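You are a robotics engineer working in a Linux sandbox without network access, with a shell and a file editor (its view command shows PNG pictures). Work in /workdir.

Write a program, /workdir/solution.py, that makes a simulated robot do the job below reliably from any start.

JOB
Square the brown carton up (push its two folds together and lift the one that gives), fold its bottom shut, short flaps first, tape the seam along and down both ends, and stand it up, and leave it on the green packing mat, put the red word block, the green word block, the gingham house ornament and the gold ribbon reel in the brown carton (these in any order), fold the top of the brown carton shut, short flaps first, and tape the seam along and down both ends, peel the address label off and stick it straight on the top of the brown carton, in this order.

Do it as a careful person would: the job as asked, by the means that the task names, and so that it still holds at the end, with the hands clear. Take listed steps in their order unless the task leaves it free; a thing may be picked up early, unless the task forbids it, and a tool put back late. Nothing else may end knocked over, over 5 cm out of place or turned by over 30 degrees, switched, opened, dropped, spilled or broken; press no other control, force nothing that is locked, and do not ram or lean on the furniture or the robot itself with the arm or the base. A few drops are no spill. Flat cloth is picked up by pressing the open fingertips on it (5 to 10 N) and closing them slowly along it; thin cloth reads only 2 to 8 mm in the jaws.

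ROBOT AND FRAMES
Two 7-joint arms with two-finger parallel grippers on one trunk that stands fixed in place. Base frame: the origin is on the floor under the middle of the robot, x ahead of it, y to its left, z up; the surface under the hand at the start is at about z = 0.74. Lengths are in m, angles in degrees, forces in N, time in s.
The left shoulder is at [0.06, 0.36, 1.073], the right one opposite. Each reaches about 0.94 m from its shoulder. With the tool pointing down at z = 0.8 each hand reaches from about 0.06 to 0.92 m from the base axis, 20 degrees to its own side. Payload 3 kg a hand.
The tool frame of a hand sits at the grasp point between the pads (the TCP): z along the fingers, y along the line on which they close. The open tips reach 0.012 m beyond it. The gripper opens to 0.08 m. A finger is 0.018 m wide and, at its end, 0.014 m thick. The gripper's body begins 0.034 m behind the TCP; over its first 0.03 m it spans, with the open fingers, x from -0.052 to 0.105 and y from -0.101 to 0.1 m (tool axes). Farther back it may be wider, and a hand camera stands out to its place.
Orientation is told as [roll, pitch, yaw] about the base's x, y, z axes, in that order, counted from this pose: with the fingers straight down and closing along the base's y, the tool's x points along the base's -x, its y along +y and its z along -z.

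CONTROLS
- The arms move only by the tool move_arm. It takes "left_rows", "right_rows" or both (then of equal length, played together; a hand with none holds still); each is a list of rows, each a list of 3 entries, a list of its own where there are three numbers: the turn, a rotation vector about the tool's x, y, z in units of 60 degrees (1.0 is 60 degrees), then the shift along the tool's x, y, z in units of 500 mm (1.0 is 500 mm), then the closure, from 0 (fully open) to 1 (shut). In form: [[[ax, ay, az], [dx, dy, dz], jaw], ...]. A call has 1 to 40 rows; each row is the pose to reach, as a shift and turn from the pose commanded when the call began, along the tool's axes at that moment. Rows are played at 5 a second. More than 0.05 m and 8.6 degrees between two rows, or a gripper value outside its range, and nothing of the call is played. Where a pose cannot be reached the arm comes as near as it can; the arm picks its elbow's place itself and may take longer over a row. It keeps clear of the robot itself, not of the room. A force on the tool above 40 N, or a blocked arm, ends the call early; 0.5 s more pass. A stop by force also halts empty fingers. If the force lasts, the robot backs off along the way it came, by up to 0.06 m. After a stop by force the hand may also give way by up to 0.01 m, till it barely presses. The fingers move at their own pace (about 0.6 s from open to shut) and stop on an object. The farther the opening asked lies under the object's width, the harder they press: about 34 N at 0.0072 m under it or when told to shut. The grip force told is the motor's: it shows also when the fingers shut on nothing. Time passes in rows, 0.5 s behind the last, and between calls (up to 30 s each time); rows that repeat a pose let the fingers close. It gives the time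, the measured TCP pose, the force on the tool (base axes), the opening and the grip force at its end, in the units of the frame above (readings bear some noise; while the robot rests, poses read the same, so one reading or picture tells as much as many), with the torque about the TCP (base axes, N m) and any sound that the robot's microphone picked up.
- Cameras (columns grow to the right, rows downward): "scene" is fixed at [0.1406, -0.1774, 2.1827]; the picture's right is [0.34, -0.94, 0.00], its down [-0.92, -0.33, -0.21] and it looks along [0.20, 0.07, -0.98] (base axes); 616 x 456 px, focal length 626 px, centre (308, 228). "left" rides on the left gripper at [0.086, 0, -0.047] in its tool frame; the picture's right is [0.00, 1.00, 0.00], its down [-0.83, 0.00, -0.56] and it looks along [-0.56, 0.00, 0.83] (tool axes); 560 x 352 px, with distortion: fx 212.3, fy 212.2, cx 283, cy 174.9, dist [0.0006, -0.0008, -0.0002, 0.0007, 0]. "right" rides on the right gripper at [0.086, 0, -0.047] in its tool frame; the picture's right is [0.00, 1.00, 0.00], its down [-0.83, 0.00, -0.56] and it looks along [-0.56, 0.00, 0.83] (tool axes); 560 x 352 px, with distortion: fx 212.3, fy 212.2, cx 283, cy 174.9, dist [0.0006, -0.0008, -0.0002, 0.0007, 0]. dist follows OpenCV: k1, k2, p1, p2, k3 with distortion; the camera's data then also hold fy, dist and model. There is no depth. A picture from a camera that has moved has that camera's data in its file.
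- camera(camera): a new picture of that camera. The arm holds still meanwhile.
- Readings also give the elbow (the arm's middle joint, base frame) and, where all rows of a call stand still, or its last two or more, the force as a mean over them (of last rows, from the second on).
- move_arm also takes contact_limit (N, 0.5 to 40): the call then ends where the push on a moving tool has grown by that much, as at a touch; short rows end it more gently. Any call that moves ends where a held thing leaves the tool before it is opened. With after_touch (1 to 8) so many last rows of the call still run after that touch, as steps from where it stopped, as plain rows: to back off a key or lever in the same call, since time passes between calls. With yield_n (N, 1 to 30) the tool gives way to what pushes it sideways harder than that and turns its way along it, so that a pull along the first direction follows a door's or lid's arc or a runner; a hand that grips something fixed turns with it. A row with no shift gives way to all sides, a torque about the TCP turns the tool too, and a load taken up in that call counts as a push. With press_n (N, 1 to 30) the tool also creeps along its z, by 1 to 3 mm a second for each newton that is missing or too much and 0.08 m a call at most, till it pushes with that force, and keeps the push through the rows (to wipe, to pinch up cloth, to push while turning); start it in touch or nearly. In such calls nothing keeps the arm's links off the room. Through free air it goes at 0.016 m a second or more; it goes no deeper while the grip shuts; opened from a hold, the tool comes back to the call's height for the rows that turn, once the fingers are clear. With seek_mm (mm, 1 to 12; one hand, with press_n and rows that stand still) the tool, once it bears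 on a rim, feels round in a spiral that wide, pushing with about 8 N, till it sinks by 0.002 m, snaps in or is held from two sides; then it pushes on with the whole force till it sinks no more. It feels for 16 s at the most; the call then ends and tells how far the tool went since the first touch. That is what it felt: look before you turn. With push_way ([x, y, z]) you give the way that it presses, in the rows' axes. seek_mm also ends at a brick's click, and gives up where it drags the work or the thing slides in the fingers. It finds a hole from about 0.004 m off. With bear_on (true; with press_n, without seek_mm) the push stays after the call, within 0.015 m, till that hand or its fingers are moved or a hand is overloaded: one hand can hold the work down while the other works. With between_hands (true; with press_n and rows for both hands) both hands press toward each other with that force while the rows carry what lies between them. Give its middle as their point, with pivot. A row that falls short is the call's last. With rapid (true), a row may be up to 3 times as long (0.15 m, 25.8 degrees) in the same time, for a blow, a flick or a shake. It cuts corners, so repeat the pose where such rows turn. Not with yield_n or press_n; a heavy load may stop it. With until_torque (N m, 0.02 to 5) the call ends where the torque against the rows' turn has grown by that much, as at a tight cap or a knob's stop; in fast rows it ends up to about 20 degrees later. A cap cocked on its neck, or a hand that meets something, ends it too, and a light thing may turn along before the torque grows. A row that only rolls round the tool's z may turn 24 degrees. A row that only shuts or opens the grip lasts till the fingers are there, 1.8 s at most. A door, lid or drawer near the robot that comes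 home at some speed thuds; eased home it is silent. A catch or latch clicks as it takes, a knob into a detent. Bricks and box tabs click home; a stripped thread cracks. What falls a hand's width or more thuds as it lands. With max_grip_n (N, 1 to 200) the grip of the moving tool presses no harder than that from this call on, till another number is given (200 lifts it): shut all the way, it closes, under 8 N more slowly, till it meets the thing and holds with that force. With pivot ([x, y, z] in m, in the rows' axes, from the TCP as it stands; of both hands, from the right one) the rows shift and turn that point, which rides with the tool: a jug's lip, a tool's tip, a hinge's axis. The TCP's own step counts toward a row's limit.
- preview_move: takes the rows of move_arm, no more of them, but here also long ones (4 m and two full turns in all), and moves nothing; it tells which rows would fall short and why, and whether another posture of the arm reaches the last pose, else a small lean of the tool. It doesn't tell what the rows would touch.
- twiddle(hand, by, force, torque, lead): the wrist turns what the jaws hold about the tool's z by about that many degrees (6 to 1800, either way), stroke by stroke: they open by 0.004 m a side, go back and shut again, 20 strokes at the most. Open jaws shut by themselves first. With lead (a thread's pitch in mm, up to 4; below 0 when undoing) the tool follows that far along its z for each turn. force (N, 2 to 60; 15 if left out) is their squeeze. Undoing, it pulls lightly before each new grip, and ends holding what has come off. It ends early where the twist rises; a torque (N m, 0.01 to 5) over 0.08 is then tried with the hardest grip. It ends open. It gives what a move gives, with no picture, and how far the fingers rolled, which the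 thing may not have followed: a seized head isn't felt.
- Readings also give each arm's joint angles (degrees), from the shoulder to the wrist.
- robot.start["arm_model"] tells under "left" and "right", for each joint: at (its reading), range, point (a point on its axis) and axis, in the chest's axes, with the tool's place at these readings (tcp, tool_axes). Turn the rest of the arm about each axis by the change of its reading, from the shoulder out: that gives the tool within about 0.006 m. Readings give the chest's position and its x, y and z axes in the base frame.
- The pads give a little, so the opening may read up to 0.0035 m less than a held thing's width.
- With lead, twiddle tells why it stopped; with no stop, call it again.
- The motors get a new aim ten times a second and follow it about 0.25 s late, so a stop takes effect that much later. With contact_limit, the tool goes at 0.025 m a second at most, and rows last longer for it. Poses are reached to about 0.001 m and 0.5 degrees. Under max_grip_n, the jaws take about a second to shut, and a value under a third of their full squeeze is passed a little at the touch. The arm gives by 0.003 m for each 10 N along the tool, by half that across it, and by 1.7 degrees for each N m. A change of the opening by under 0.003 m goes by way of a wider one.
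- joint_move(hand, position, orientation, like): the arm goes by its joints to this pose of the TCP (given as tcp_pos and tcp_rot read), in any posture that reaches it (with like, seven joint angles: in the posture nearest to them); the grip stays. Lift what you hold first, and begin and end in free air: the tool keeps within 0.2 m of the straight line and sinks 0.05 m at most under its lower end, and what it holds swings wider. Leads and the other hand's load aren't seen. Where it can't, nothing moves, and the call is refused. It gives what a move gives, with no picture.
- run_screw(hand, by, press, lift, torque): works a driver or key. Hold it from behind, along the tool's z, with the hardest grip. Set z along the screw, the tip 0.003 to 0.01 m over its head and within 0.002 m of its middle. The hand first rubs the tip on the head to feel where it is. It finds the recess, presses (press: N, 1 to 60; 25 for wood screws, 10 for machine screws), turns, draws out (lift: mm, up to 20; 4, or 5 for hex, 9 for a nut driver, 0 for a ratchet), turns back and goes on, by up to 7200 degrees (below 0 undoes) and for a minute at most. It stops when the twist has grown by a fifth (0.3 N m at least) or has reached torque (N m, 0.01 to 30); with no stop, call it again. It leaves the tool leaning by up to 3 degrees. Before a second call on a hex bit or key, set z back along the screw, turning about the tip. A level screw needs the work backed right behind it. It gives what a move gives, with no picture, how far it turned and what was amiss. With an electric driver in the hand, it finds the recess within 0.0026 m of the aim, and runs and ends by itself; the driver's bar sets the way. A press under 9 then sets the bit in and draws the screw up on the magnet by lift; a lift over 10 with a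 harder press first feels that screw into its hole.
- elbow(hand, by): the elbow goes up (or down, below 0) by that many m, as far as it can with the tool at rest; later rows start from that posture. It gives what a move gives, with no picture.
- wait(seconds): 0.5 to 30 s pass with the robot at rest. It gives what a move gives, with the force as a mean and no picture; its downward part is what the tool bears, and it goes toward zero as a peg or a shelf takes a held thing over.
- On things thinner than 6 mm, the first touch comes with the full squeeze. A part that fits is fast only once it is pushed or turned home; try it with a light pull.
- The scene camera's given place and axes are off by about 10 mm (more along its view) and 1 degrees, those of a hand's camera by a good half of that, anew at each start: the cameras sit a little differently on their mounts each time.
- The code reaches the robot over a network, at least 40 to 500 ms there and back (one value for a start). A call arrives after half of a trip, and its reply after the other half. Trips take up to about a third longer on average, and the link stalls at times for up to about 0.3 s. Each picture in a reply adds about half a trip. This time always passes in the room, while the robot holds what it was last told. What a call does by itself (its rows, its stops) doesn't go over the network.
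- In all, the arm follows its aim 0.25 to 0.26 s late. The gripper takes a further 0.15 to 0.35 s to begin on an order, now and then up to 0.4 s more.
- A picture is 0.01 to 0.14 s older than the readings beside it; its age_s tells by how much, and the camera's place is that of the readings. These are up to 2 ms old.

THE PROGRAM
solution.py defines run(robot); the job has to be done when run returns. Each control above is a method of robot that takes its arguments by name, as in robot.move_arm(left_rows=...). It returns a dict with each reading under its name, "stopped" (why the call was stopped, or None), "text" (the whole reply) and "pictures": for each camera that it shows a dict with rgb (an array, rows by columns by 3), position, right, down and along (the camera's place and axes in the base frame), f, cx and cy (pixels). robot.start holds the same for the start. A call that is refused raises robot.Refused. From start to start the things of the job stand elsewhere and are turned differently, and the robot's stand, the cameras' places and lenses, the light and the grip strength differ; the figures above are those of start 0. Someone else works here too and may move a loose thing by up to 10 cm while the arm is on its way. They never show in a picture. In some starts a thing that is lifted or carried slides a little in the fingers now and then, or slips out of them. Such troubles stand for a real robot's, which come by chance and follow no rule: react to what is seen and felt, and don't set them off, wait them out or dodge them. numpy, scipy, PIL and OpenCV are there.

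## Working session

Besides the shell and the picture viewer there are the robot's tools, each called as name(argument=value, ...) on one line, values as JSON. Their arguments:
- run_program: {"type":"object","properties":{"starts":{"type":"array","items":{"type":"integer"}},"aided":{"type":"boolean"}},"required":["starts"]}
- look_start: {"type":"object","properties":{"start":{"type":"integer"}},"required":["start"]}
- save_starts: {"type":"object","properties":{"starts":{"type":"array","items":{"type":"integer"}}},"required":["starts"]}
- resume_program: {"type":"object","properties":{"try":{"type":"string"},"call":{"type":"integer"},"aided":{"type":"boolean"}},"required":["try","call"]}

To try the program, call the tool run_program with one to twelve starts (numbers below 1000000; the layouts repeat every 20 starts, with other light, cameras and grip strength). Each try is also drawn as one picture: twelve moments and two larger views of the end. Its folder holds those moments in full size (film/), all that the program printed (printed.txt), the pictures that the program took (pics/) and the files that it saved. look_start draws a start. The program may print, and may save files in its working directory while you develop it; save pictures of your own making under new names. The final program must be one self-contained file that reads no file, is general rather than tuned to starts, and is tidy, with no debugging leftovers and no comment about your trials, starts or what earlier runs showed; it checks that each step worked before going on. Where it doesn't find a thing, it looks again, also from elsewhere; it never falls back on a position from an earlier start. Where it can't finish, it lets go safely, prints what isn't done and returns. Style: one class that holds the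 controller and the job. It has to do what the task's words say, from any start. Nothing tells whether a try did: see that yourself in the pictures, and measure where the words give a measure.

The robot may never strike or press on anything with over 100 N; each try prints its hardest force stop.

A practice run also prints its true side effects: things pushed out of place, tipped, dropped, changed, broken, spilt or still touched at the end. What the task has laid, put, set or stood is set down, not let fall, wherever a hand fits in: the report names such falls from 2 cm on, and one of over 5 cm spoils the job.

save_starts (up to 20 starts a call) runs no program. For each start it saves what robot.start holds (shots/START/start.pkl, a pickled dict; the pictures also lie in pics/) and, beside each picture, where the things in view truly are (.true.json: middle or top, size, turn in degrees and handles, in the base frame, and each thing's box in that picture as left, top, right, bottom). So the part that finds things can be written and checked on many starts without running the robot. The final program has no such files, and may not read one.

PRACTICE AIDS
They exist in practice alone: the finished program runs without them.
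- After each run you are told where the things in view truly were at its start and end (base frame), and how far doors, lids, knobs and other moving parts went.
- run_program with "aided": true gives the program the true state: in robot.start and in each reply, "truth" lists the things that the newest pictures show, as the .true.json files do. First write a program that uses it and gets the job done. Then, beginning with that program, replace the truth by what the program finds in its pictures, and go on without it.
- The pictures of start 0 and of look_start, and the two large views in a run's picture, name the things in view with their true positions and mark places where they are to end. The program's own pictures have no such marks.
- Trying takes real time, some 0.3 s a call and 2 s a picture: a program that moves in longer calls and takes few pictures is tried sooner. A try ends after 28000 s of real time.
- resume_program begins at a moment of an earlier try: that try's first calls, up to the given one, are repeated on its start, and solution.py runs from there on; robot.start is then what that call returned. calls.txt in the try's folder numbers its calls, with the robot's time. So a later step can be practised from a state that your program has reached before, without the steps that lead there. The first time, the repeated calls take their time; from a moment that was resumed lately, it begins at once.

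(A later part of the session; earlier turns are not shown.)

```bash
cd /workdir; cat src/p8*.py src/p9*.py; cat dev/d.py; cat dev/y9.py; cat dev/y6.py
```

```text
    # --------------------------------------------------------------- the job

    def turn_bottom_up(self):
        if self.centre[2] == LYING:
            self.roll_over(ROLL_HOLDS[0], 90, vec(0.49, -0.14, UPENDED))

    def stand_up(self):
        if self.centre[2] == UPENDED:
            self.roll_over(ROLL_HOLDS[1], -90, self.rolling_spot(LYING, ROLL_HOLDS[2]))
        if self.centre[2] == LYING:
            self.roll_over(ROLL_HOLDS[2], -90, self.packing_spot())

    def open_top(self):
        self.spread(LONG)
        self.spread(SHORT)

    def put_on_mat(self):
        wish = vec(np.clip(self.mat[0], 0.5, 0.53), np.clip(-0.16, *(self.mat[1] + (-0.04, 0.04))), UPRIGHT)
        self.carry(self.spot(wish, -90, [(UPRIGHT, PLAIN_HOLD, 0)], (0.02, 0.02)), -90)
        if (abs(self.centre - self.mat)[:2] + (HALF_W, HALF_L) > MAT[2]).any():
            raise Trouble('the carton is not on the mat')

    def retreat(self):
        """Takes the hands clear of what they touch."""
        if self.has_gun():
            p, R = self.aim['right']
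            roller = p + R @ ROLLER_IN_HAND
            with contextlib.suppress(Trouble):
                self.move(right=(p + max(self.free_height() - 0.04 - roller[2], 0) * Z, R), speed=0.035)
        for hand in HANDS:
            with contextlib.suppress(Trouble):
                if self.jaw[hand] == 1 and not (self.has_gun() if hand == 'right' else self.carried):
                    self.grip(hand, 0.4)
            with contextlib.suppress(Trouble):
                self.move_one(hand, self.shifted(hand, 0.02 * Z - 0.01 * self.aim[hand][1][:, 2]), speed=0.04)
        with contextlib.suppress(Trouble):
            self.rise(*HANDS)

    def put_back(self):
        """Sets down what the hands hold, where it came from."""
        if self.has_gun():
            self.park('left')
            self.return_gun()
        if self.carried:
            self.set_down(self.carried)

    def persist(self, step, *args):
        """Does a step; where it goes wrong, clears the hands, looks afresh and tries again."""
        self.berth, self.blocked = BERTH, []
        for tries in range(1, 6):
            try:
                if tries > 1:
                    self.retreat()
                    if step != self.label:
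                        self.put_back()
                    if self.centre is not None and step != self.square_up:
                        span = 96 if step in (self.fold_shut, self.tape, self.open_top) else 0
                        self.find_carton(span, span, self.look_at(self.centre + 0.05 * Z))
                return step(*args)
            except Trouble as trouble:
                if tries == 5:
                    raise
                print('Trying again, because %s.' % trouble)

    def steps(self):
        return [('find the things', self.survey),
                ('square the carton up', self.square_up),
                ('turn it bottom up', self.turn_bottom_up),
                ('fold its bottom shut', self.fold_shut),
                ('tape its bottom', self.tape),
                ('stand it up', self.stand_up),
                ('open its top', self.open_top),
                *(('put the %s in' % name, self.pack, name) for name in SLOTS),
                ('fold its top shut', self.fold_shut),
                ('tape its top', self.tape),
                ('leave it on the mat', self.put_on_mat),
                ('stick the label on', self.label),
                ('press the label down', self.press_label)]

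    def work(self):
        steps = self.steps()
        try:
            while steps:
                self.persist(*steps[0][1:])
                steps.pop(0)
            for hand in HANDS:
                self.park(hand)
            print('The job is done.')
        except (Trouble, self.robot.Refused) as trouble:
            print('Stopped, because %s. Not done: %s.' % (trouble, ', '.join(step[0] for step in steps)))
            try:
                self.retreat()
                self.put_back()
            except (Trouble, self.robot.Refused) as trouble:
                print('The hands are not clear, because %s.' % trouble)


def run(robot):
    Packer(robot).work()


import json, os, sys, traceback, pickle
def fmt(x):
    if isinstance(x,np.ndarray): return np.array2string(x,precision=3,suppress_small=True,separator=',').replace(' ','')
    return '%.3f'%x if isinstance(x,float) else str(x)
class Dev(Packer):
    weak=None
    def twist(s):
        t=s.now.get('red tape gun')
        if not t: return 'x'
        p,R=s.pose('right'); G=R@leaning(X,GUN_TILT-s.gun_sag).T; h=G.T@(vec(*t['handles'][0])-p); c=G.T@(vec(*t['centre'])-p); d=c-h
        return 'tw%.0f sag%.0f sl%.0f'%(np.degrees(np.arctan2(d[1],d[0]))-10.5,np.degrees(np.arctan2(d[2],d[0])),-1000*(h[0]+GUN_GRIP))
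    def __init__(s,robot):
        s.f=open('log.txt','a'); s.n=0; s.T={}; s.now={}; s.tf=open('truth.jsonl','a'); s.npic=0; s.quiet=None
        s.note(robot.start)
        if 'left_tcp_pos' not in robot.start:
            r=robot.wait(seconds=0.5); s.n+=1; s.note(r); robot.start=r
        super().__init__(robot)
        r=s.read
        s.jaw={h:(0.0 if r[h+'_grip_width']>0.078 else 1.0 if r[h+'_grip_force']>1 else float(np.clip(1-r[h+'_grip_width']/0.08,0,1))) for h in HANDS}
    def log(s,*a): s.f.write('#%d '%s.n+' '.join(fmt(x) for x in a)+'\n'); s.f.flush()
    def note(s,r):
        tr=r.get('truth')
        if tr is not None:
            if isinstance(tr,dict): tr=tr.get('things',tr)
            s.now={t['name']:t for t in tr}; s.T.update(s.now)
            s.tf.write(json.dumps({'n':s.n,'t':r.get('t'),'truth':tr})+'\n'); s.tf.flush()
    def call(s,control,**a):
        s.n+=1
        if a.get('max_grip_n')==200 and s.weak: a['max_grip_n']=s.weak
        try: r=super().call(control,**a)
        except s.robot.Refused as e: s.n-=1; s.log('  refusal',str(e)[:220]); raise
        s.note(r)
        keys=('t:','left_','right_','chest','left joints','right joints','stops so far')
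        ex=[l for l in r['text'].split('\n') if l and not l.startswith(keys)] if control!='camera' else []
        if s.quiet is not None and control=='move_arm':
            s.quiet.append('%.0f'%(np.linalg.norm(s.force('right')-s.gun_weight))+('/%d'%(r['right_grip_width']*1000) if r['right_grip_width']>0.023 else '')+'r'*('heard: rip' in r['text'])+'S'*('snap' in r['text'])); ex=[l for l in ex if 'heard' not in l]
        if ex and not (r['stopped'] and 'contact_limit' in a and 'heard' not in r['text']): s.log(' !','|'.join(ex)[:200])
        if control=='camera':
            for c,P in r['pictures'].items():
                if c==a['camera']:
                    name='p%03d_%s'%(s.n,c); cv2.imwrite(name+'.png',P['rgb'][:,:,::-1])
                    d={k:(v.tolist() if isinstance(v,np.ndarray) else v) for k,v in P.items() if k!='rgb'}
                    if c!='scene': p,R=s.pose(c); d.update(jaw=s.jaw[c],tcp=p.tolist(),R=R.tolist(),mount=s.mount[c].tolist(),width=s.read[c+'_grip_width'])
                    d['truth']=s.T; json.dump(d,open(name+'.json','w'))
        return r
    def q(s,h): return np.round(s.read[h+'_joint angles']).astype(int)
    def hinges(s): return ' '.join('%s=%d'%(''.join(w[0] for w in k.split()[2:]),t['now']) for k,t in sorted(s.now.items()) if 'now' in t and (t['now'] or 'wall' in k))
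    def st(s,tag=''):
        s.call('wait',seconds=0.5); s.log(tag,'t=%d'%s.read['t'],'L',s.force('left').round(1),'R',s.force('right').round(1),s.hinges())
    def pic(s,c): return s.call('camera',camera=c)['pictures'][c]
    def dump(s,key='carton'):
        for k,t in sorted(s.now.items()):
            if key in k and 'leaflet' not in k: s.log('  ',k.replace('brown carton ',''),*[vec(*t[q]) if isinstance(t[q],list) else t[q] for q in ('centre','pivot','top','now','yaw','tilt') if q in t])
    def true_things(s):
        T=s.T
        for k in ITEMS:
            if k in T: s.things[k]=(level(T[k]['centre']),T[k]['yaw']+90*('house' in k))
        if 'address label' in T and (T['address label']['tilt']<9 and T['address label']['centre'][2]<0.82): s.things['label feeder']=(level(T['address label']['centre']),T['address label']['yaw']+90)
        for k in T:
            if k.endswith('tape gun'): s.things['tape gun']=(level(T[k]['handles'][0]),T[k]['yaw'])
        if 'green packing mat' in T: s.mat=level(T['green packing mat']['top'])
def guarded(robot,fn,cls=None):
    d=(cls or Dev)(robot)
    try: fn(d)
    except Exception as e:
        d.log('EXC',repr(e)[:300],[ (f.name,f.lineno) for f in traceback.extract_tb(e.__traceback__)][-5:],d.q('left'),d.q('right'))
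    d.log('END t=%d'%d.read['t'])
class Aided(Dev):
    """vision in control; errors against the truth are logged; assist replaces bad results"""
    assist=False
    def tflat(d):
        t=d.T['brown carton inside']; u=heading(t['yaw']); v=np.cross(Z,u)
        return level(t['top'])+0.044*v+u*(FLAT_L/2-0.11),t['yaw']
    def tthing(d,k):
        old,m=d.things,d.mat; d.things={}; d.true_things(); r=d.things.get(k); d.things,d.mat=old,m; return r
    def tcarton(d):
        N={k.replace('brown carton ',''):t for k,t in d.now.items() if k.startswith('brown carton ') and 'flap' in k}
        yaw=bearing(d.u); z=d.centre[2]
        ax=[vec(*t['axis']) for k,t in N.items() if k.split()[0] in('front','back')]
        if not ax: return None
        u=unit(level(sum(a*np.sign(a@heading(yaw)) for a in ax))); w=np.cross(Z,u); cs=[]
        for k,t in N.items():
            p=level(t['pivot']); s=k.split()[0]
            if s in('left','right'): c=p+u*0.1115*(1 if s=='left' else -1)
            elif z==LYING: c=p
            else: c=p-w*0.0765*(1 if (s=='back')==(z==UPENDED) else -1)
            if z==LYING: c=c+w*(0.051 if s in('front','back') else 0.047)*(1 if 'bottom' in k else -1)
            cs.append(c)
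        end='bottom' if z==UPENDED else 'top'; f={}
        for key,s in zip(d.flaps,(('front','back') if z==UPENDED else ('back','front'))+('left','right')):
            t=d.T.get('brown carton %s %s flap'%(s,end)); f[key]=t['now'] if t else d.flaps[key]
        return level(np.mean(cs,0),z),u,f
    def persist(d,step,*a):
        d.log('==',step.__name__,*a,'t=%d'%d.read['t']); 
        def wrapped(*a):
            try: return step(*a)
            except Trouble as e:
                d.log('TROUBLE',str(e)[:150],[(f.name,f.lineno) for f in traceback.extract_tb(e.__traceback__)][1:-1][-3:],d.q('left'),d.q('right'),d.hinges()); raise
        class W:
            def __call__(s,*a): return wrapped(*a)
            def __eq__(s,o): return step==o
            def __ne__(s,o): return step!=o
        super().persist(W(),*a); d.save(step.__name__)
    def save(d,tag):
        pickle.dump({k:getattr(d,k) for k in STATE},open('state_%03d_%s.pkl'%(d.n,tag),'wb'))
    def fit(d,*a,**k):
        d.last=super().fit(*a,**k); return d.last
    def calibrate(d,*a):
        r=super().calibrate(*a); t=d.T.get('green packing mat'); d.cal=('cal %.2f'%(r*1000),t and ((d.mat-level(t['top']))*1000)[:2].round(1),d.mat); return r
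    def survey(d):
        try: super().survey()
        finally: d.log(*getattr(d,'cal',()))
    def match(d,name,views,near,reach):
        ok=super().match(name,views,near,reach); p,y,s=d.last; t=d.tthing(name)
        e=t and vec(*((p-t[0])*1000)[:2],0 if 'reel' in name else wrap(y-t[1],180))
        if not ok or not t or len(views)==1 or abs(e).max()>5: d.log(' ',name.split()[-1 if 'word' not in name else 0],ok,'%.2f'%s,p[:2],'%d'%y,'err',e.round(0) if t else None)
        return ok
    def find_flat(d):
        m,y=super().find_flat(); t=d.tflat() if d.T else (m,y); d.log('  flat %.2f'%d.last[2],m[:2],'%d'%y,'err',((m-t[0])*1000)[:2].round(1),'%.1f'%wrap(y-t[1])); return m,y
    def fit_carton(d,*a):
        r=super().fit_carton(*a); d.sc.append('%.2f'%r[0]); return r
    def joint_move(d,h,pose,like=None):
        ok=super().joint_move(h,pose,like)
        if not ok: d.log('  REFUSED',h,d.q(h),pose[0],like,d.q('right'))
        return ok
    def shows_tape(d,v):
        ok=super().shows_tape(v); d.log('  taped',ok); return ok
    def find_carton(d,*a):
        d.sc=[]; views=None; c0,u0,f0=d.centre,d.u,dict(d.flaps); n0=d.n; err=None
        try: views=super().find_carton(*a)
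        except Trouble as e: err=e
        t=d.tcarton() if d.now else None
        pickle.dump(dict(centre=c0,u=u0,flaps=f0,depth=d.depth,spans=a[:2],true=t,n=(n0,d.n),jaw=dict(d.jaw)),open('look_%03d.pkl'%n0,'wb'))
        o=['  carton',*d.sc,d.centre[:2],'%d'%bearing(d.u),'moved',((d.centre-c0)*1000)[:2].round(0),[int(v) for v in d.flaps.values()]]
        if t:
            e=(d.centre-t[0])*1000; o+=['err',e[:2].round(1),'%.1f'%wrap(bearing(d.u)-bearing(t[1])),[int(v) for v in t[2].values()],'w%d'%d.T.get('brown carton back wall',{'now':0})['now']]
            if d.assist: d.centre,d.u,d.flaps=t; err=None
        d.log(*o)
        if err: raise err
        return views
    def run_roller(d,pose,normal,*a):
        n=d.n; d.quiet=[]; o=None
        try: o=super().run_roller(pose,normal,*a)
        finally: q=d.quiet; d.quiet=None; d.log('  roller',' '.join(q),'off%.1f'%(1000*(o or 0)),d.twist(),d.roller())
        return o
    def roller(d):
        t=d.now.get('red tape gun')
        if not t: return None
        h=vec(*t['handles'][0]); c=vec(*t['centre'])-h; w=np.cross(Z,d.u); a=np.radians(-10.5+3.2); side=unit(w-unit(c)*(w@unit(c)))
        gx=turn(side,-10.5)@unit(c); r=h+gx*ROLLER[0]+np.cross(side,gx)*ROLLER[1]-d.centre-Z*SHUT_END
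        return (vec(r@d.u,r@w,r[2])*1000).round(0)
    def rel(d,name,hand):
        t=d.now.get(name)
        if not t: return None
        p,R=d.pose(hand); return (R.T@(vec(*t['centre'])-p)*1000).round(0),t.get('tilt')
    def check_hold(d,name):
        d.log('  hold',d.read['left_grip_width'],*(d.rel(name,'left') or ())); d.held=name; super().check_hold(name)
    def set_down(d,*a):
        try: super().set_down(*a)
        finally:
            t=d.T.get(d.held)
            if t: c=vec(*t['centre'])-level(d.centre,FLOOR); d.log('  set',(vec(c@d.u,c@np.cross(Z,d.u),c[2])*1000).round(0),t['yaw'],t['tilt'])
    def label_offset(d):
        try: r=super().label_offset(); d.log('  offset',(r[0]*1000).round(1),Rotation.from_matrix(r[1]).as_rotvec(degrees=True).round(1)); return r
        finally: d.log('  in hand %.2f'%d.last[2],d.rel('address label','left'))
    def label_on_top(d):
        r=super().label_on_top(); t=d.T.get('address label'); d.log('  label %.2f'%d.last[2],r and (r[0]-d.centre,'%.1f'%wrap(r[1]-bearing(d.u))),t and (vec(*t['centre'])-d.centre,t['yaw'],t['tilt'],t['foot_top_z'])); return r
STATE=('mount','things','mat','centre','u','flaps','depth','gun_home')
def resume(d,state,first):
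    for k,v in state.items(): setattr(d,k,v)
    steps=d.steps(); k=[i for i,s in enumerate(steps) if first in s[0]][0]; d.steps=lambda: steps[k:]
class Lab(Aided):
    verbose=False
    def call(d,c,**a):
        r=super().call(c,**a)
        if d.verbose and c=='move_arm':
            t=d.T['address label']; top=d.centre+SHUT_END*Z; f=lambda p:(vec((p-top)@d.u,(p-top)@np.cross(Z,d.u),(p-top)[2])*1000).round(1)
            p,R=d.pose('right'); d.log('  v',r['stopped'] and r['stopped'][:30],'pin',f(p+tip_edge(R,-Z)),r['right_contact_force'],'L',r['left_contact_force'],'label',f(vec(*t['centre'])),t['tilt'],t['foot_top_z'])
            if 'contact_limit' in a: d.pic('right'); d.pic('left')
        return r
def job(d):
    rng=np.random.default_rng(int(abs(d.read['left_tcp_pos'][0])*1e4))
    d.persist(d.survey); d.persist(d.square_up); d.carry(vec(0.5,-0.16,LYING),-90,(0,0.045,0,(10,6))); d.save('lying'); c=d.centre.copy()
    d.centre=c+0.034*np.cross(Z,d.u)+(0.078-SHUT_END)*Z
    try:
        d.peel_label(); d.verbose=True; d.lay_label(); d.verbose=False; d.label_on_top()
    except Trouble as e: d.log('TROUBLE',e); d.retreat()
    d.verbose=False; d.centre=level(c,UPRIGHT); d.carried=None; d.park('right')
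    for k in range(2):
        for name in ITEMS:
            try:
                d.find(name,d.things[name][0])
                things={**d.things,'open carton':(level(c),-90)}
                d.lift(name,d.item_grasp(name,things,True)[0]); p,R=d.aim['left']
                d.move(left=(p+0.5*(d.mat+vec(-0.05,0.28,0)-level(p)),turn(heading(rng.uniform(0,360)),rng.uniform(5,25))@R))
                d.grip('left',0.0); d.carried=None; d.call('wait',seconds=1)
                t=d.T[name]; d.log('DROP',name,t['centre'],t['tilt'],t['foot_top_z'])
                near=level(t['centre']); d.look('left',vec(np.clip(near[0]-0.03,0.33,0.55),np.clip(near[1],-0.08,0.5),1.06),level(near,TABLE))
            except Trouble as e: d.log('TROUBLE',name,e); d.retreat(); d.carried=None
def run(robot): guarded(robot,job,Lab)
def job(d): d.work()
def run(robot): guarded(robot,job,Aided)
```

```bash
cd /workdir; cat src/p2*.py
```

```text
    # ---------------------------------------------------------------- seeing

    def picture(self, hand):
        """A view of a hand's camera: its place and maps of the cues by which things are found."""
        shot = self.call('camera', camera=hand)['pictures'][hand]
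        lens = np.array([[shot['f'], 0, shot['cx']], [0, shot['fy'], shot['cy']], [0, 0, 1]])
        rgb = cv2.undistort(shot['rgb'], lens, vec(*shot['dist']))
        log = np.log(blur(rgb.astype(np.float32), 0.6) + 6)
        red, yellow, light = log[..., 0] - log[..., 1], log[..., 1] - log[..., 2], log[..., 1]
        wood = (abs(red - 0.25) < 0.2) & (abs(yellow - 0.34) < 0.16)
        if wood.any():
            red, yellow, light = (part - np.median(part[wood]) for part in (red, yellow, light))
        across, down = (cv2.Sobel(log, cv2.CV_32F, k, 1 - k) / 8 for k in (1, 0))
        xx, yy, xy = ((a * b).sum(axis=2) for a, b in ((across, across), (down, down), (across, down)))
        pale = ramp(yellow, -0.06, -0.18)
        maps = {
            'green': ramp(red, -0.12, -0.5) * ramp(yellow - red, -0.02, 0.12),
            'red': ramp(red, 0.08, 0.55) * ramp(yellow, 0.02, -0.12),
            'pale': pale * ramp(red, -0.55, -0.35),
            'foreign': np.maximum(pale, ramp(red, -0.12, -0.4)),
            'white': pale * ramp(light, -0.15, 0.3) * ramp(red, -0.5, -0.35) * ramp(red, 0.15, 0),
            'orange': red + yellow,
            'dark': ramp(light, -0.2, -0.8),
            'bright': ramp(light, -1.1, 0.5),
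            'busy': ramp(np.sqrt(np.maximum(blur(light ** 2, 3) - blur(light, 3) ** 2, 0)), 0.08, 0.2),
            'edge cos': (xx - yy) / (xx + yy + 0.004),
            'edge sin': 2 * xy / (xx + yy + 0.004),
        }
        rows, columns = np.indices(light.shape)
        aside = abs(columns - shot['cx'])
        fingers = (rows > 228) & (aside > 45) & (aside < 130 + rows - 228) | (rows > 325)
        view = {cue: np.where(fingers & (self.jaw[hand] == 0), 0, image).astype(np.float32)
                for cue, image in {**maps, 'seen': 1}.items()}
        view.update({key: shot[key] for key in ('f', 'fy', 'cx', 'cy')}, hand=hand,
                    given=(vec(*shot['position']), np.column_stack([shot[k] for k in ('right', 'down', 'along')])))
        return self.mounted(view, self.mount[hand])

    @staticmethod
    def mounted(view, error):
        """The view with its camera's given place corrected by a shift and a turn."""
        eye, camera = view['given']
        view.update(eye=eye + camera @ error[:3], axes=camera @ Rotation.from_rotvec(error[3:]).as_matrix())
        return view

    @staticmethod
    def rate(views, model, place, yaw, step, shifts=np.zeros((1, 3))):
        """How well the model matches the views, for each shift of its place."""
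        total, count = np.zeros((2, len(shifts)))
        for view in views:
            seen = sample(view, 'seen', level(place, TABLE + 0.04) + shifts, 12) ** 4
            count += seen
            sigma = round(max(0.6, 0.55 * step * view['f'] / np.linalg.norm(view['eye'] - level(place, TABLE))), 1)
            for cue, points, weights in model(view, place, yaw, max(step, 0.002)):
                if len(points):
                    total += seen * (sample(view, cue, points + shifts[:, None], sigma) @ weights)
        return total / np.maximum(count, 1)

    def fit(self, views, model, place, yaw, reach, swing, radius, step=0.006):
        """Searches place and yaw, from coarse to fine; returns them with the score of the match."""
        while True:
            count, notch = int(np.ceil(reach / step)), np.degrees(step / radius)
            shifts = np.array([(x, y, 0) for x in range(-count, count + 1) for y in range(-count, count + 1)]) * step
            yaws = yaw + notch * np.arange(-np.ceil(swing / notch), np.ceil(swing / notch) + 1)
            scores = np.array([self.rate(views, model, place, angle, step, shifts) for angle in yaws])
            k, j = np.unravel_index(scores.argmax(), scores.shape)
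            place, yaw = place + shifts[j], wrap(yaws[k])
            if step < 0.0008:
                return place, yaw, scores[k, j]
            reach, swing, step = 1.3 * step, min(swing, 1.3 * notch), step / 3

    @staticmethod
    def mat_model(view, place, yaw, gap):
        points, _, outward = outline(view, place, yaw, MAT, TABLE, 0.02)
        return contrast('green', points, outward, gap, 1)

    @staticmethod
    def flat_model(view, place, yaw, gap):
        shape = box(-FLAT_L / 2, FLAT_L / 2, -FLAT_W / 2, FLAT_W / 2)
        points, ways, outward = outline(view, place, yaw, shape, TABLE + 0.007, 0.02)
        u, v = heading(yaw), heading(yaw + 90)
        slots = level(place + u * (SLOT - FLAT_L / 2), TABLE + 0.01) + np.outer(np.r_[-12:-5, 6:13] * 0.0097, v)
        return (edges(view, points, ways, 1) + contrast('foreign', points, outward, gap, -0.5)
                + area('foreign', points - 0.03 * outward, -1) + edges(view, slots, v, 0.3)
                + area('dark', slots, 0.4) + area('dark', np.vstack([slots + 0.012 * u, slots - 0.012 * u]), -0.4))

    @staticmethod
    def item_model(name):
        length, width, height = ITEMS[name]
        shape = (ring(0.027) if 'reel' in name else HOUSE if 'house' in name
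                 else box(-length / 2, length / 2, -width / 2, width / 2))

        def model(view, place, yaw, gap):
            top = TABLE + height
            points, ways, outward = outline(view, place, yaw, shape, top, 0.006, TABLE if 'block' in name else None)
            inner = outline(view, place, yaw, np.array(shape) * 0.5, top, 0.008)[0]
            probes = edges(view, points, ways, 0.5)
            if 'block' in name:
                colour, other = ('red', 'green') if 'red' in name else ('green', 'red')
                light, dark = (level(place, top) + 0.0125 * np.array(squares) @ turn(Z, yaw).T for squares in (
                    [(x, 0, 0) for x in (-2, 0, 2)], [(x, y, 0) for x in (-3, -1, 1, 3) for y in (-1, 1)]))
                return (probes + contrast(colour, points, outward, gap, 0.8) + area(colour, dark, 0.5)
                        + area(colour, light, -0.5) + area(other, dark, -1.5)
                        + area('bright', light, 1.5) + area('bright', dark, -1.5))
            probes += contrast('pale', points, outward, gap, 1)
            if 'reel' in name:
                return probes + area('white', points - 0.0045 * outward, 0.7) + area('foreign', inner, -1)
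            return (probes + area('red', inner, -1.5) + area('green', inner, -1)
                    + area('busy', inner, 0.5) + area('pale', inner, 0.4))
        return model

    @staticmethod
    def gun_model(view, place, yaw, gap):
        probes = []
        for shape, top, foot in ((box(-0.048, 0.073, -0.01, 0.01), 0.042, TABLE + 0.016),
                                 (ring(0.036, 0.13, 0.026), 0.054, None)):
            points, _, outward = outline(view, place, yaw, shape, TABLE + top, 0.006, foot)
            probes += contrast('red', points, outward, gap, 0.5)
        return probes

    @staticmethod
    def label_model(view, place, yaw, gap):
        """The label on its feeder; the yaw runs from its free end to the feeder."""
        points, ways, outward = outline(view, place, yaw, LABEL, LABEL_HEIGHT, 0.006)
        feeder = outline(view, place, yaw, box(0, 0.085, -0.045, 0.045), LABEL_HEIGHT, 0.015)[0][:-6]
        return contrast('white', points, outward, gap, 1) + edges(view, points, ways, 0.4) + area('dark', feeder, 0.5)

    def carton_faces(self, flaps):
        """The corners of the carton's walls and flaps, in its own frame, its working end up."""
        faces = []
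        for (long, hand), angle in flaps.items():
            inward, along = -SIDE[hand] * (Y if long else X), (X if long else Y)
            half, out, hinge = (HALF_L, HALF_W, LONG_HINGE) if long else (HALF_W, HALF_L, SHORT_HINGE)
            foot, middle = (Z * z - inward * (out - BOARD / 2) for z in (-self.depth, hinge))
            tip = middle + FLAP * (Z * cos(angle) + inward * sin(angle))
            for a, b, reach in ((foot, middle, half - 0.001), (middle, tip, half - (0.003 if long else 0.006))):
                faces.append([a - along * reach, a + along * reach, b + along * reach, b - along * reach])
        if self.depth == SHUT_END:
            faces.append([(x, y, -self.depth) for x, y in box(-HALF_L, HALF_L, -HALF_W, HALF_W)])
        return np.array(faces) @ turn(X, -90 if self.centre[2] == LYING else 0).T + Z * self.centre[2]

    def carton_model(self, flaps):
        shape = self.carton_faces(flaps)

        def model(view, place, yaw, gap):
            faces = shape @ turn(Z, yaw).T + level(place)
            points, ways = along_rims(faces, 0.01)
            inner = along_rims(0.8 * faces + 0.2 * faces.mean(axis=1, keepdims=True), 0.02)[0]
            free = unhidden(view['eye'], points, faces)
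            inner = inner[unhidden(view['eye'], inner, faces)]
            return edges(view, points[free], ways[free], free.sum() / 250) + area('foreign', inner, -0.7)
        return model

    def calibrate(self, views, middle, yaw):
        """Finds how the cameras really sit, from the mat's rim where the flat carton leaves it free."""
        rim, _, outward = outline(None, np.zeros(3), 0, MAT, TABLE, 0.004)
        local = abs((self.mat + rim - middle) @ turn(Z, yaw))
        free = (local[:, 0] > FLAT_L / 2 + 0.015) | (local[:, 1] > FLAT_W / 2 + 0.015)
        steps = np.arange(-0.016, 0.0161, 0.0005)
        marks = []
        for view in views:
            strips = (self.mat + rim)[:, None] + steps[:, None] * outward[:, None]
            green = sample(view, 'green', strips)
            good = (free & (green[:, :6].min(axis=1) > 0.6) & (green[:, -6:].max(axis=1) < 0.2)
                    & (sample(view, 'seen', strips).min(axis=1) > 0.99) & (abs(np.diff(green)).sum(axis=1) < 1.3))
            found = self.mat + rim + outward * (steps[0] + 0.0005 * (green.sum(axis=1, keepdims=True) - 0.5))
            marks.append((view, (found[good] - view['eye']) @ view['axes'], good))

        def misses(x):
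            parts = [x[:12] * np.tile([0.1] * 3 + [0.05] * 3, 2)]
            for view, rays, good in marks:
                self.mounted(view, x[:6] if view['hand'] == 'left' else x[6:12])
                rays = rays @ view['axes'].T
                spots = view['eye'] + rays * (TABLE - view['eye'][2]) / rays[:, 2:]
                off = (spots - level(x[12:14])) @ turn(Z, np.degrees(x[14])) - rim[good]
                parts.append((off * outward[good]).sum(axis=1) - x[15])
            return np.concatenate(parts)

        x = np.r_[self.mount['left'], self.mount['right'], self.mat[:2], 0, 0]
        for scale in (0.003, 0.0005):
            x = optimize.least_squares(misses, x, loss='cauchy', f_scale=scale, x_scale=0.01).x
        self.mount, self.mat = {'left': x[:6], 'right': x[6:12]}, level(x[12:14])
        return np.median(abs(misses(x)))


    def look(self, hand, eye, target):
        self.swing(hand, view_pose(eye, target, Y))
        return self.picture(hand)

    def survey(self):
        """Looks over the table with both hands, calibrates their cameras and finds all things."""
        def around(hand, yaw, x, y, z):
            out = -SIDE[hand] * Y
            return view_pose(self.mat + X * x + out * y + Z * (TABLE + z),
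                             self.mat + X * 0.02 + out * (y - 0.11) + Z * TABLE, heading(90 + SIDE[hand] * yaw))

        for hand, y in zip(HANDS, (0.09, -0.37)):
            self.swing(hand, view_pose(vec(0.42, y, 1.2), vec(0.51, 0.85 * y - 0.02, TABLE), Y))
        views = [self.picture(hand) for hand in HANDS]
        self.mat, _, score = self.fit(views, self.mat_model, vec(0.52, -0.16, 0), 0, 0.16, 0, 0.2, 0.01)
        if score < 0.08:
            raise Trouble('the packing mat is not seen')
        flat = self.fit(views, self.flat_model, self.mat, 0, 0.18, 180, 0.2, 0.01)[:2]
        for step in ((70, -0.02, 0.27, 0.36), (0, -0.12, 0.19, 0.34), (-70, 0.04, 0.2, 0.38)):
            self.move_both(around, [step])
            views += [self.picture(hand) for hand in HANDS]
        if min(self.calibrate(views, *flat) for _ in range(2)) > 0.001:
            raise Trouble('the views of the packing mat do not agree')
        for hand in HANDS:
            self.park(hand)
        self.find('tape gun', self.mat + vec(-0.04, -0.34, 0), views[1::6])
        for name in ('label feeder', *ITEMS):
            self.find(name, self.mat + vec(0.1, 0.32, 0), views[0::2])

    def match(self, name, views, near, reach):
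        """Notes where a thing is near a place, if the views show it there; tells whether they do."""
        least = {'tape gun': 0.45, 'label feeder': 0.95}.get(name, 1.1)
        if name == 'tape gun':
            place, yaw, score = self.fit(views, self.gun_model, near, 0, reach, 70, 0.12)
        elif name == 'label feeder':
            place, yaw, score = self.fit(views, self.label_model, near, 0, reach, 70, 0.05)
        else:
            swing = 0 if 'reel' in name else 180 if 'house' in name else 90
            place, yaw, score = self.fit(views, self.item_model(name), near, 0, reach, swing, 0.04)
        if score > least:
            self.things[name] = place, yaw
        return score > least

    def find(self, name, near, views=()):
        """Finds a thing in the given views, else from over `near`, else from places around it."""
        if views and self.match(name, views, near, 0.26):
            return
        hand = 'right' if name == 'tape gun' else 'left'
        for x, y in ((0, 0), (-0.1, 0.06), (0.1, -0.06), (-0.1, -0.14), (0.1, 0.1), (0, -0.3)):
            target = level(near + vec(x + 0.07 * (hand == 'right'), -y * SIDE[hand], 0), TABLE)
            eye = vec(np.clip(target[0] - 0.03, 0.33, 0.55), np.clip(target[1] + 0.3 * SIDE[hand], -0.38, 0.38)
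                      - 0.3 * SIDE[hand], max(TABLE + 0.32, self.free_height() + 0.06))
            if self.match(name, [self.look(hand, eye, target)], level(target), 0.2):
                return
        raise Trouble('the %s is not seen' % name)

    def follow(self, name, hand, pose):
        """Looks once more from where the hand is, and moves a pose along with the thing."""
        place, yaw = self.things[name]
        if self.match(name, [self.picture(hand)], place, 0.12):
            twist = 0 if 'reel' in name else wrap(self.things[name][1] - yaw, 180)
            if np.linalg.norm(self.things[name][0] - place) < 0.012 and abs(twist) < 8:
                T = turn(Z, twist)
                return (self.things[name][0] + T @ (pose[0] - place), T @ pose[1], *pose[2:])
        raise Trouble('the %s is not where it was' % name)

    def look_at(self, target, attempt=0):
        """Views of a place from the free hands; each further attempt is from elsewhere."""
        back, aside, up = ((0.12, 0.17, 0.25), (0.02, 0.2, 0.3), (0.16, 0.14, 0.32))[attempt]
        return [self.look(hand, target + vec(-back, -SIDE[hand] * aside, up), target)
                for hand in HANDS if self.jaw[hand] < 1]

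    def find_flat(self):
        for attempt in range(3):
            views = self.look_at(level(self.mat, TABLE + 0.08), attempt)
            middle, yaw, score = self.fit(views, self.flat_model, self.mat, 0, 0.2, 180, 0.2, 0.01)
            if score > 0.75:
                return middle, yaw
        raise Trouble('the flat carton is not seen')

    def fit_carton(self, views, reach, swing, spans):
        """The carton's place, yaw and flap angles that match the views best, and their score."""
        flaps = dict(self.flaps)
        place, yaw, score = self.fit(views, self.carton_model(flaps), level(self.centre), bearing(self.u),
                                     reach, swing, 0.13)
        for step in (0.004, 0.002):
            for flap, expected in self.flaps.items():
                angles = expected + np.arange(-spans[flap[0]], spans[flap[0]] + 1, step * 750)
                flaps[flap] = max(angles[(angles > -70) & (angles < 100)], key=lambda angle: self.rate(
                    views, self.carton_model({**flaps, flap: angle}), place, yaw, step)[0] - 0.0003 * abs(angle - expected))
            place, yaw, score = self.fit(views, self.carton_model(flaps), place, yaw, 2 * step, 400 * step, 0.13, step)
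        return score, place, yaw, flaps

    def find_carton(self, long=0, short=0, views=()):
        """Finds the carton, with its long and short flaps within these angles of where they should be."""
        for attempt in range(len(views) > 0, 3):
            views = [*views, *self.look_at(self.centre + 0.05 * Z, attempt)]
            score, place, yaw, flaps = max((self.fit_carton(views, reach, swing, {LONG: long, SHORT: short})
                                            for reach, swing in ((0.012, 5), (0.12, 25))), key=lambda fit: fit[0])
            if score > 0.3:
                self.centre, self.u, self.flaps = level(place, self.centre[2]), heading(yaw), flaps
                return views
        raise Trouble('the carton is not seen as it should be')
```

```bash
cd /workdir; cat src/p3*.py src/p4*.py
```

```text
    # -------------------------------------------------------------- squaring

    @staticmethod
    def fold_pose(hand, u, angle, radius=0.148):
        """A hand's pose, from the flat carton's middle, with the end walls raised by `angle`.

        The left fingers are the stop at the left fold. They push the carton along as the
        right fold comes up, and take their fold up a little to make room for the camera.
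        """
        slide = np.interp(angle, [8, 78], [0, 0.09])
        if hand == 'left':
            R = leaning(u, np.interp(angle, [46, 86], [0, 38]))
            lift = np.interp(angle, [40, 86], [0, 0.036])
            tip = u * (slide - FLAT_L / 2 + lift / 12) + Z * (TABLE + 0.003 + lift)
            return tip - tip_edge(R, u), R, 0.65
        R = leaning(-u, 10, camera=1)
        hinge = u * (slide + FLAT_L / 2 - SLOT) + Z * (TABLE + 0.003)
        return hinge + radius * (u * cos(angle) + Z * sin(angle)) - tip_edge(R, -u), R, 0.65

    def flat_room(self, middles, yaw, far):
        """How near the flat carton comes to things, to the line x = far or to the table's edge."""
        steps = np.linspace(-0.5, 0.5, 25)
        rim = np.array([(a * FLAT_L, b * FLAT_W, TABLE) for k in steps
                        for a, b in ((k, -0.5), (k, 0.5), (-0.5, k), (0.5, k))])
        points = middles[..., None, :] + rim @ turn(Z, yaw).T
        return np.minimum.reduce([clearance(points, self.things), far - points[..., 0].max(axis=-1),
                                  middles[..., 0] - self.mat[0] + 0.1])

    def plan_drag(self, middle, yaw):
        """Waypoints (middle, yaw) to the place with most room for squaring."""
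        far = max(self.mat[0] + 0.25, middle[0] + (FLAT_L * abs(cos(yaw)) + FLAT_W * abs(sin(yaw))) / 2 + 0.006)
        spots = self.mat + np.array([(x, y, 0) for x in np.arange(-0.06, 0.11, 0.01)
                                     for y in np.arange(-0.12, 0.09, 0.01)])
        goals = []
        for goal_yaw in range(-120, -69, 5):
            room = np.minimum(self.flat_room(spots, goal_yaw, far) + 0.01,
                              self.squaring_room(spots, heading(goal_yaw)))
            cost = (0.0001 * abs(goal_yaw + 90) + 0.03 * np.linalg.norm(spots - self.mat + 0.03 * Y, axis=1)
                    + 0.1 * np.maximum(0.47 - spots[:, 0], 0) - np.minimum(room, self.berth + 0.01))
            twist = np.degrees(np.arctan2(spots[:, 1] + 0.34, spots[:, 0] - 0.06)) - goal_yaw
            reach = np.linalg.norm(spots + 0.233 * heading(goal_yaw) - level(SHOULDER['right']), axis=1)
            cost += 0.003 * np.maximum(twist - 136, 0) + 0.5 * np.maximum(0.315 - reach, 0)
            goals += [(cost[k], spots[k], yaw + wrap(goal_yaw - yaw)) for k in np.argsort(cost)[:100]]
        need = min(self.flat_room(middle, yaw, far) - 0.002, 0.01)
        detours = np.array(sorted(((x, y, 0) for x in np.arange(-0.1, 0.101, 0.02)
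                                   for y in np.arange(-0.1, 0.101, 0.02)), key=np.linalg.norm))
        for _, goal, goal_yaw in sorted(goals, key=lambda g: g[0]):
            def way(k, detour):
                return middle + (goal - middle) * k + detour * sin(180 * k), yaw + (goal_yaw - yaw) * k
            free = detours
            for k in np.linspace(1, 0, 13):
                if len(free):
                    free = free[self.flat_room(*way(k, free), far) >= need]
            if len(free):
                return [way(k, free[0]) for k in np.linspace(0, 1, 13)]
        raise Trouble('there is no room to square the carton')

    def squaring_room(self, middles, u):
        points = []
        for hand in HANDS:
            p, R, jaw = self.fold_pose(hand, u, 2)
            points.append(hand_points(p + u * SIDE[hand] * 0.012, R, jaw))
            points += [hand_points(*self.fold_pose(hand, u, angle)) for angle in (25, 50, 70, 86)]
        return clearance(middles[..., None, :] + np.vstack(points), self.things)

    def drag_flat(self, way):
        """Slides the flat carton along the waypoints under the open fingertips of both hands."""
        mean = (way[0][1] + way[-1][1]) / 2

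        def place(hand, middle, yaw, z):
            wrist = yaw - mean + wrap(mean + 90 - 60 * SIDE[hand], 180) + 60 * SIDE[hand]
            return level(middle + SIDE[hand] * 0.115 * heading(yaw + stagger), z), turn(Z, wrist) @ DOWN, 0.0

        costs = {}
        for stagger in (-45, -30, -15, 0, 15, 30, 45):
            poses = [place(hand, *step, TABLE + 0.02) for hand in HANDS for step in way]
            near = min(np.linalg.norm(level(p - SHOULDER['right'])) for p, _, _ in poses)
            room = clearance(np.vstack([hand_points(*pose) for pose in poses]), self.things)
            askew = max(abs(wrap(yaw + stagger + 90)) for _, yaw in way)
            costs[stagger] = 0.0002 * askew + 0.5 * max(0.34 - near, 0) - min(room, 0.012)
        stagger = min(costs, key=costs.get)
        self.hover(place, (*way[0], TABLE + 0.032))
        depth = {}
        for hand in HANDS:
            if self.feel_to(hand, place(hand, *way[0], TABLE + 0.015), 3):
                raise Trouble('the flat carton is not under the hand')
            depth[hand] = self.pose(hand)[0][2] - 0.0015
        self.move_both(lambda hand, middle, yaw: place(hand, middle, yaw, depth[hand]), way, speed=0.06, spin=15)
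        self.rise(*HANDS)

    def square_up(self):
        self.centre = None
        middle, yaw = self.find_flat()
        for _ in range(5):
            way = self.plan_drag(middle, yaw)
            goal, goal_yaw = way[-1]
            room = self.squaring_room(goal, heading(goal_yaw))
            if room < self.berth - 0.002 and not self.gun_home:
                self.take_gun()
                self.return_gun(aside=True)
            elif (np.linalg.norm(goal - middle) < 0.035 and abs(wrap(goal_yaw - yaw)) < 12
                  and self.squaring_room(middle, heading(yaw)) > min(room - 0.004, self.berth)):
                break
            else:
                self.drag_flat(way)
            middle, yaw = self.find_flat()
        self.raise_walls(middle, heading(yaw))
        self.find_carton()

    def raise_walls(self, middle, u):
        """Pushes the folds together, lifts the right one and bends the creases past square."""
        def place(hand, angle, radius=SLOT, out=0.0, up=0.0):
            p, R, jaw = self.fold_pose(hand, u, angle, radius)
            return middle + p + u * SIDE[hand] * out + Z * up, R, jaw

        self.hover(place, (2, SLOT, 0.012, 0.03))
        self.lower(place, [(2, SLOT, 0.012)])
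        self.move_both(place, [(2,)], speed=0.03, still=3)
        radius, angle = SLOT, 2.0
        for _ in range(14):
            push = self.force('right') @ u
            if push > 13.5:
                break
            radius -= np.clip((15 - push) * 0.0005, 0.0005, 0.003)
            self.move(right=place('right', angle, radius), speed=0.03, still=3)
        else:
            raise Trouble('the folds of the flat carton were not felt')

        hands = HANDS
        while angle < 150:
            push = self.force('right') @ (u * cos(angle) + Z * sin(angle))
            if angle > 120 and self.force('right') @ (u * sin(angle) - Z * cos(angle)) > 6:
                break
            radius += np.clip((push - np.interp(angle, [10, 30, 65, 80, 92, 125], [16, 12, 12, 17, 15, 4])) * 0.0003,
                              -0.002, 0.002)
            if not 0.125 < radius < 0.165:
                raise Trouble('the fold slipped off the fingertips')
            angle += 2 if angle < 14 or angle > 126 else 4
            self.move(**{hand: place(hand, angle, radius) for hand in hands}, speed=0.04, still=3)
            if angle >= 86 and len(hands) == 2:
                hands = ('right',)
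                self.move(left=self.shifted('left', -0.012 * u), speed=0.02)
                p, R = self.aim['left']
                self.move(left=[(p + 0.06 * Z - 0.03 * u, R), (p + 0.2 * Z - 0.18 * u, leaning(u, 10))], speed=0.15)
                self.move(right=self.aim['right'], still=3)
        self.move(right=[place('right', a, radius + out) for a, out in
                         ((angle - 8, 0.001), (115, 0.002), (100, 0.005), (90, 0.012), (85, 0.06))], speed=0.06)
        self.u = u
        self.centre = level(middle + u * (0.09 - FLAT_L / 2 + HALF_L), LYING)
        self.rise(*HANDS)

    # ------------------------------------------------- carrying and folding

    @staticmethod
    def squeeze_pose(hand, u, hold, rolled=0.0, out=0.0):
        """A hand's pose on its end wall, from the carton's centre, after a roll about its length."""
        across, up, pitch, tilts = hold
        inward = -SIDE[hand] * u
        T = turn(-u, rolled)
        R = T @ turn(-u, pitch) @ leaning(inward, tilts[hand == 'right'])
        tip = T @ (np.cross(Z, u) * across + Z * up) - inward * (HALF_L + out)
        return tip - R @ vec(-0.009, 0, 0.012), R, 0.72 if pitch else 0.5

    def carry(self, goal, goal_yaw, hold=PLAIN_HOLD, roll=0):
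        """Squeezes the end walls between the hands, rolls the carton about its length and sets it down."""
        start, yaw = self.centre, bearing(self.u)

        def place(hand, k, z, out, upright=False):
            u = heading(yaw + wrap(goal_yaw - yaw) * k)
            p, R, jaw = self.squeeze_pose(hand, u, hold, roll * k, out)
            if upright:
                R = turn(u, hold[2] + roll * k) @ R
            return level(start + (goal - start) * k, z) + p, R, jaw

        self.hover(place, (0, start[2] + 0.11, 0.025, roll > 0), ROLL_POSTURES.get(roll))
        self.lower(place, [(0, start[2] + 0.06, 0.025), (0, start[2], 0.016)])
        self.move_both(place, [(0, start[2], -0.003)], speed=0.03, still=3)
        if min(self.force(hand) @ self.u * SIDE[hand] for hand in HANDS) < 1.5:
            raise Trouble('the carton is not between the hands')
        high = TABLE + 0.16 if roll else start[2] + 0.012
        self.move_both(place, [(0, high, -0.003)], speed=0.1)
        self.move_both(place, [(k, high, -0.003) for k in np.linspace(0, 1, 13)[1:]], speed=0.1, spin=25)
        self.move_both(place, [(1, goal[2] + 0.008, -0.003)], speed=0.08)
        self.move_both(place, [(1, goal[2] - 0.001, -0.003)], speed=0.02, still=2)
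        self.move_both(place, [(1, goal[2], 0.016)], speed=0.04)
        self.move_both(place, [(1, goal[2] + 0.06, 0.025), (1, goal[2] + 0.12, 0.025, True)], speed=0.15)
        self.centre, self.u = goal, heading(goal_yaw)
        if roll < 0:
            self.depth, self.flaps = SHUT_END, dict.fromkeys(self.flaps, 0)
        self.rise(*HANDS)
        self.find_carton()

    def carton_room(self, centres, yaw, holds, margin=(0.025, 0.055)):
        """How near the carton, with this margin, and the hands that hold it come to things.

        `holds` lists (height of the centre, hold, rolled) for the hands' poses.
        """
        half = vec(HALF_L + margin[0], HALF_W + margin[1], 0)
        points = [np.array([(a, b, 0) for k in np.linspace(-1, 1, 21) for a, b in
                            ((k, -1), (k, 1), (-1, k), (1, k))]) * half @ turn(Z, yaw).T + Z * (TABLE + 0.02)]
        points += [Z * (z + up) + hand_points(*self.squeeze_pose(hand, heading(yaw), hold, rolled, out))
                   for z, hold, rolled in holds for hand in HANDS for up, out in ((0, 0), (0, 0.016), (0.025, 0.02))]
        return clearance(centres[..., None, :] * (1, 1, 0) + np.vstack(points), self.things)

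    def spot(self, wish, yaw, *needs):
        """The place nearest to `wish` where the carton and the hands that hold it are clear of things."""
        shifts = np.array([(a, b, 0) for a in np.arange(-0.04, 0.051, 0.005) for b in np.arange(-0.13, 0.08, 0.005)])
        room = self.carton_room(wish + shifts, yaw, *needs)
        stretch = np.linalg.norm((wish + shifts - 0.14 * heading(yaw) - SHOULDER['left'])[:, :2], axis=1) - 0.74
        cost = (np.linalg.norm(shifts * (1.5, 1, 0), axis=1) + 3 * np.maximum(stretch, 0)
                - 10 * np.minimum(room, self.berth))
        return wish + shifts[cost.argmin()]

    def rolling_spot(self, z, hold):
        return self.spot(vec(0.49, -0.14, z), -90, [(z, hold, 0)])

    def roll_over(self, hold, roll, goal):
        """Rolls the carton a quarter turn, and sets it down near `goal`."""
        z = self.centre[2]
        start = self.rolling_spot(z, hold)
        here, there = (min(self.carton_room(centre, yaw, [(z, hold, 0)]), self.berth)
                       for centre, yaw in ((self.centre, bearing(self.u)), (start, -90)))
        if np.linalg.norm(start - self.centre) > 0.012 or abs(wrap(bearing(self.u) + 90)) > 6 or here < there - 0.005:
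            self.carry(start, -90, (0, 0.045 if z == LYING else 0.033, 0, (10, 6)))
        self.carry(self.spot(goal, -90, [(goal[2], hold, roll)]), -90, hold, roll)

    def hinge(self, long, inward):
        """The middle of the upper hinge of the long or short flap that folds `inward`."""
        if long:
            return self.centre + Z * LONG_HINGE - inward * (HALF_W - BOARD / 2)
        return self.centre + Z * SHORT_HINGE - inward * (HALF_L - BOARD / 2)

    def angles(self, long):
        return [self.flaps[long, hand] for hand in HANDS]

    def see_flaps(self, long, expected):
        """The angles at which two flaps have come to rest."""
        self.flaps.update({(long, hand): expected for hand in HANDS})
        self.find_carton(*((48, 0) if long else (0, 48)))
        return self.angles(long)

    def spread(self, long):
        """Bends two flaps outward, each with the inner one of two open fingers."""
        def place(hand, angle, gap=0.0, up=0.0):
            inward = -SIDE[hand] * (np.cross(Z, self.u) if long else self.u)
            R = leaning(-SIDE[hand] * self.u, 12) if long else axes(-Z, -np.cross(Z, self.u))
            R = turn(np.cross(inward, Z), 14) @ R
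            along, back = Z * cos(angle) + inward * sin(angle), Z * sin(angle) - inward * cos(angle)
            corner = self.hinge(long, inward) + along * 0.055 - back * (BOARD / 2 + gap)
            finger = R[:, 1] * np.sign(R[:, 1] @ inward) * 0.04
            return corner - tip_edge(R, back) - finger + Z * up, R, 0.0

        first = max(self.angles(long))
        if first < -33:
            return
        self.hover(place, (first, 0.016, 0.05))
        self.lower(place, [(first, 0.016)])
        self.move_both(place, [(a,) for a in np.linspace(first, -88, 12)[1:]], speed=0.06)
        self.call('wait', seconds=3)
        self.move_both(place, [(-65,), (-45,), (-25, 0, 0.01), (-20, 0, 0.05)], speed=0.12)
        self.rise(*HANDS)
        if max(self.see_flaps(long, -46)) > -33:
            raise Trouble('the flaps do not stay open')

    def flap_pose(self, hand, long, angle, gap=0.0, up=0.0):
        """A hand's pose with its open fingertips on the outside of its flap, folded in by `angle`."""
        inward = -SIDE[hand] * (np.cross(Z, self.u) if long else self.u)
        tilt = np.interp(angle, [0, 60], [20, 35]) if long else np.interp(angle, [60, 120], [8, 0])
        reach = (np.interp(angle, [48, 65], [0.056, 0.04]) if long
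                 else np.interp(angle, [0, 70, 110, 160], [0.055, 0.052, 0.038, 0.034]))
        R, slope = leaning(inward, tilt), max(angle, -tilt)
        normal = inward * cos(slope) - Z * sin(slope)
        point = (self.hinge(long, inward) + FLAP * (Z * cos(angle) + inward * sin(angle))
                 - (FLAP - reach) * (Z * cos(slope) + inward * sin(slope)))
        return point - normal * (BOARD / 2 + gap) - tip_edge(R, normal) + Z * up, R, 0.3

    def fold(self, long):
        """Folds two flaps in, each hand from its own side, and holds them till their creases have set."""
        def place(hand, *step):
            return self.flap_pose(hand, long, *step)

        first, last = min(self.angles(long)), 90 if long else 162
        self.hover(place, (first, 0.02, 0.05))
        self.lower(place, [(first, 0.02)])
        self.move_both(place, [(a,) for a in np.linspace(first, last, int(last - first) // 9 + 2)], speed=0.05)
        self.call('wait', seconds=5)
        back = [(70,), (50,), (35, 0.005), (30, 0.02, 0.03)] if long else [(140,), (120,), (100,), (90, 0, 0.01)]
        self.move_both(place, back, speed=0.1)
        self.rise(*HANDS)
        if min(self.see_flaps(long, 46 if long else 90)) < (35 if long else 82):
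            raise Trouble('the flaps spring back too far')

    def fold_shut(self):
        """Folds the short flaps, turns the carton to where it can be taped, and folds the long ones."""
        def turn_to(yaw):
            holds = [(UPRIGHT, PLAIN_HOLD, 0)] if self.centre[2] == UPRIGHT else []
            self.carry(self.spot(vec(0.54, -0.13, self.centre[2]), yaw, holds, (0.03, 0.02)), yaw)

        if bearing(self.u) < -125:
            turn_to(-90)
        self.spread(LONG)
        self.fold(SHORT)
        turn_to(-145)
        self.fold(LONG)
```

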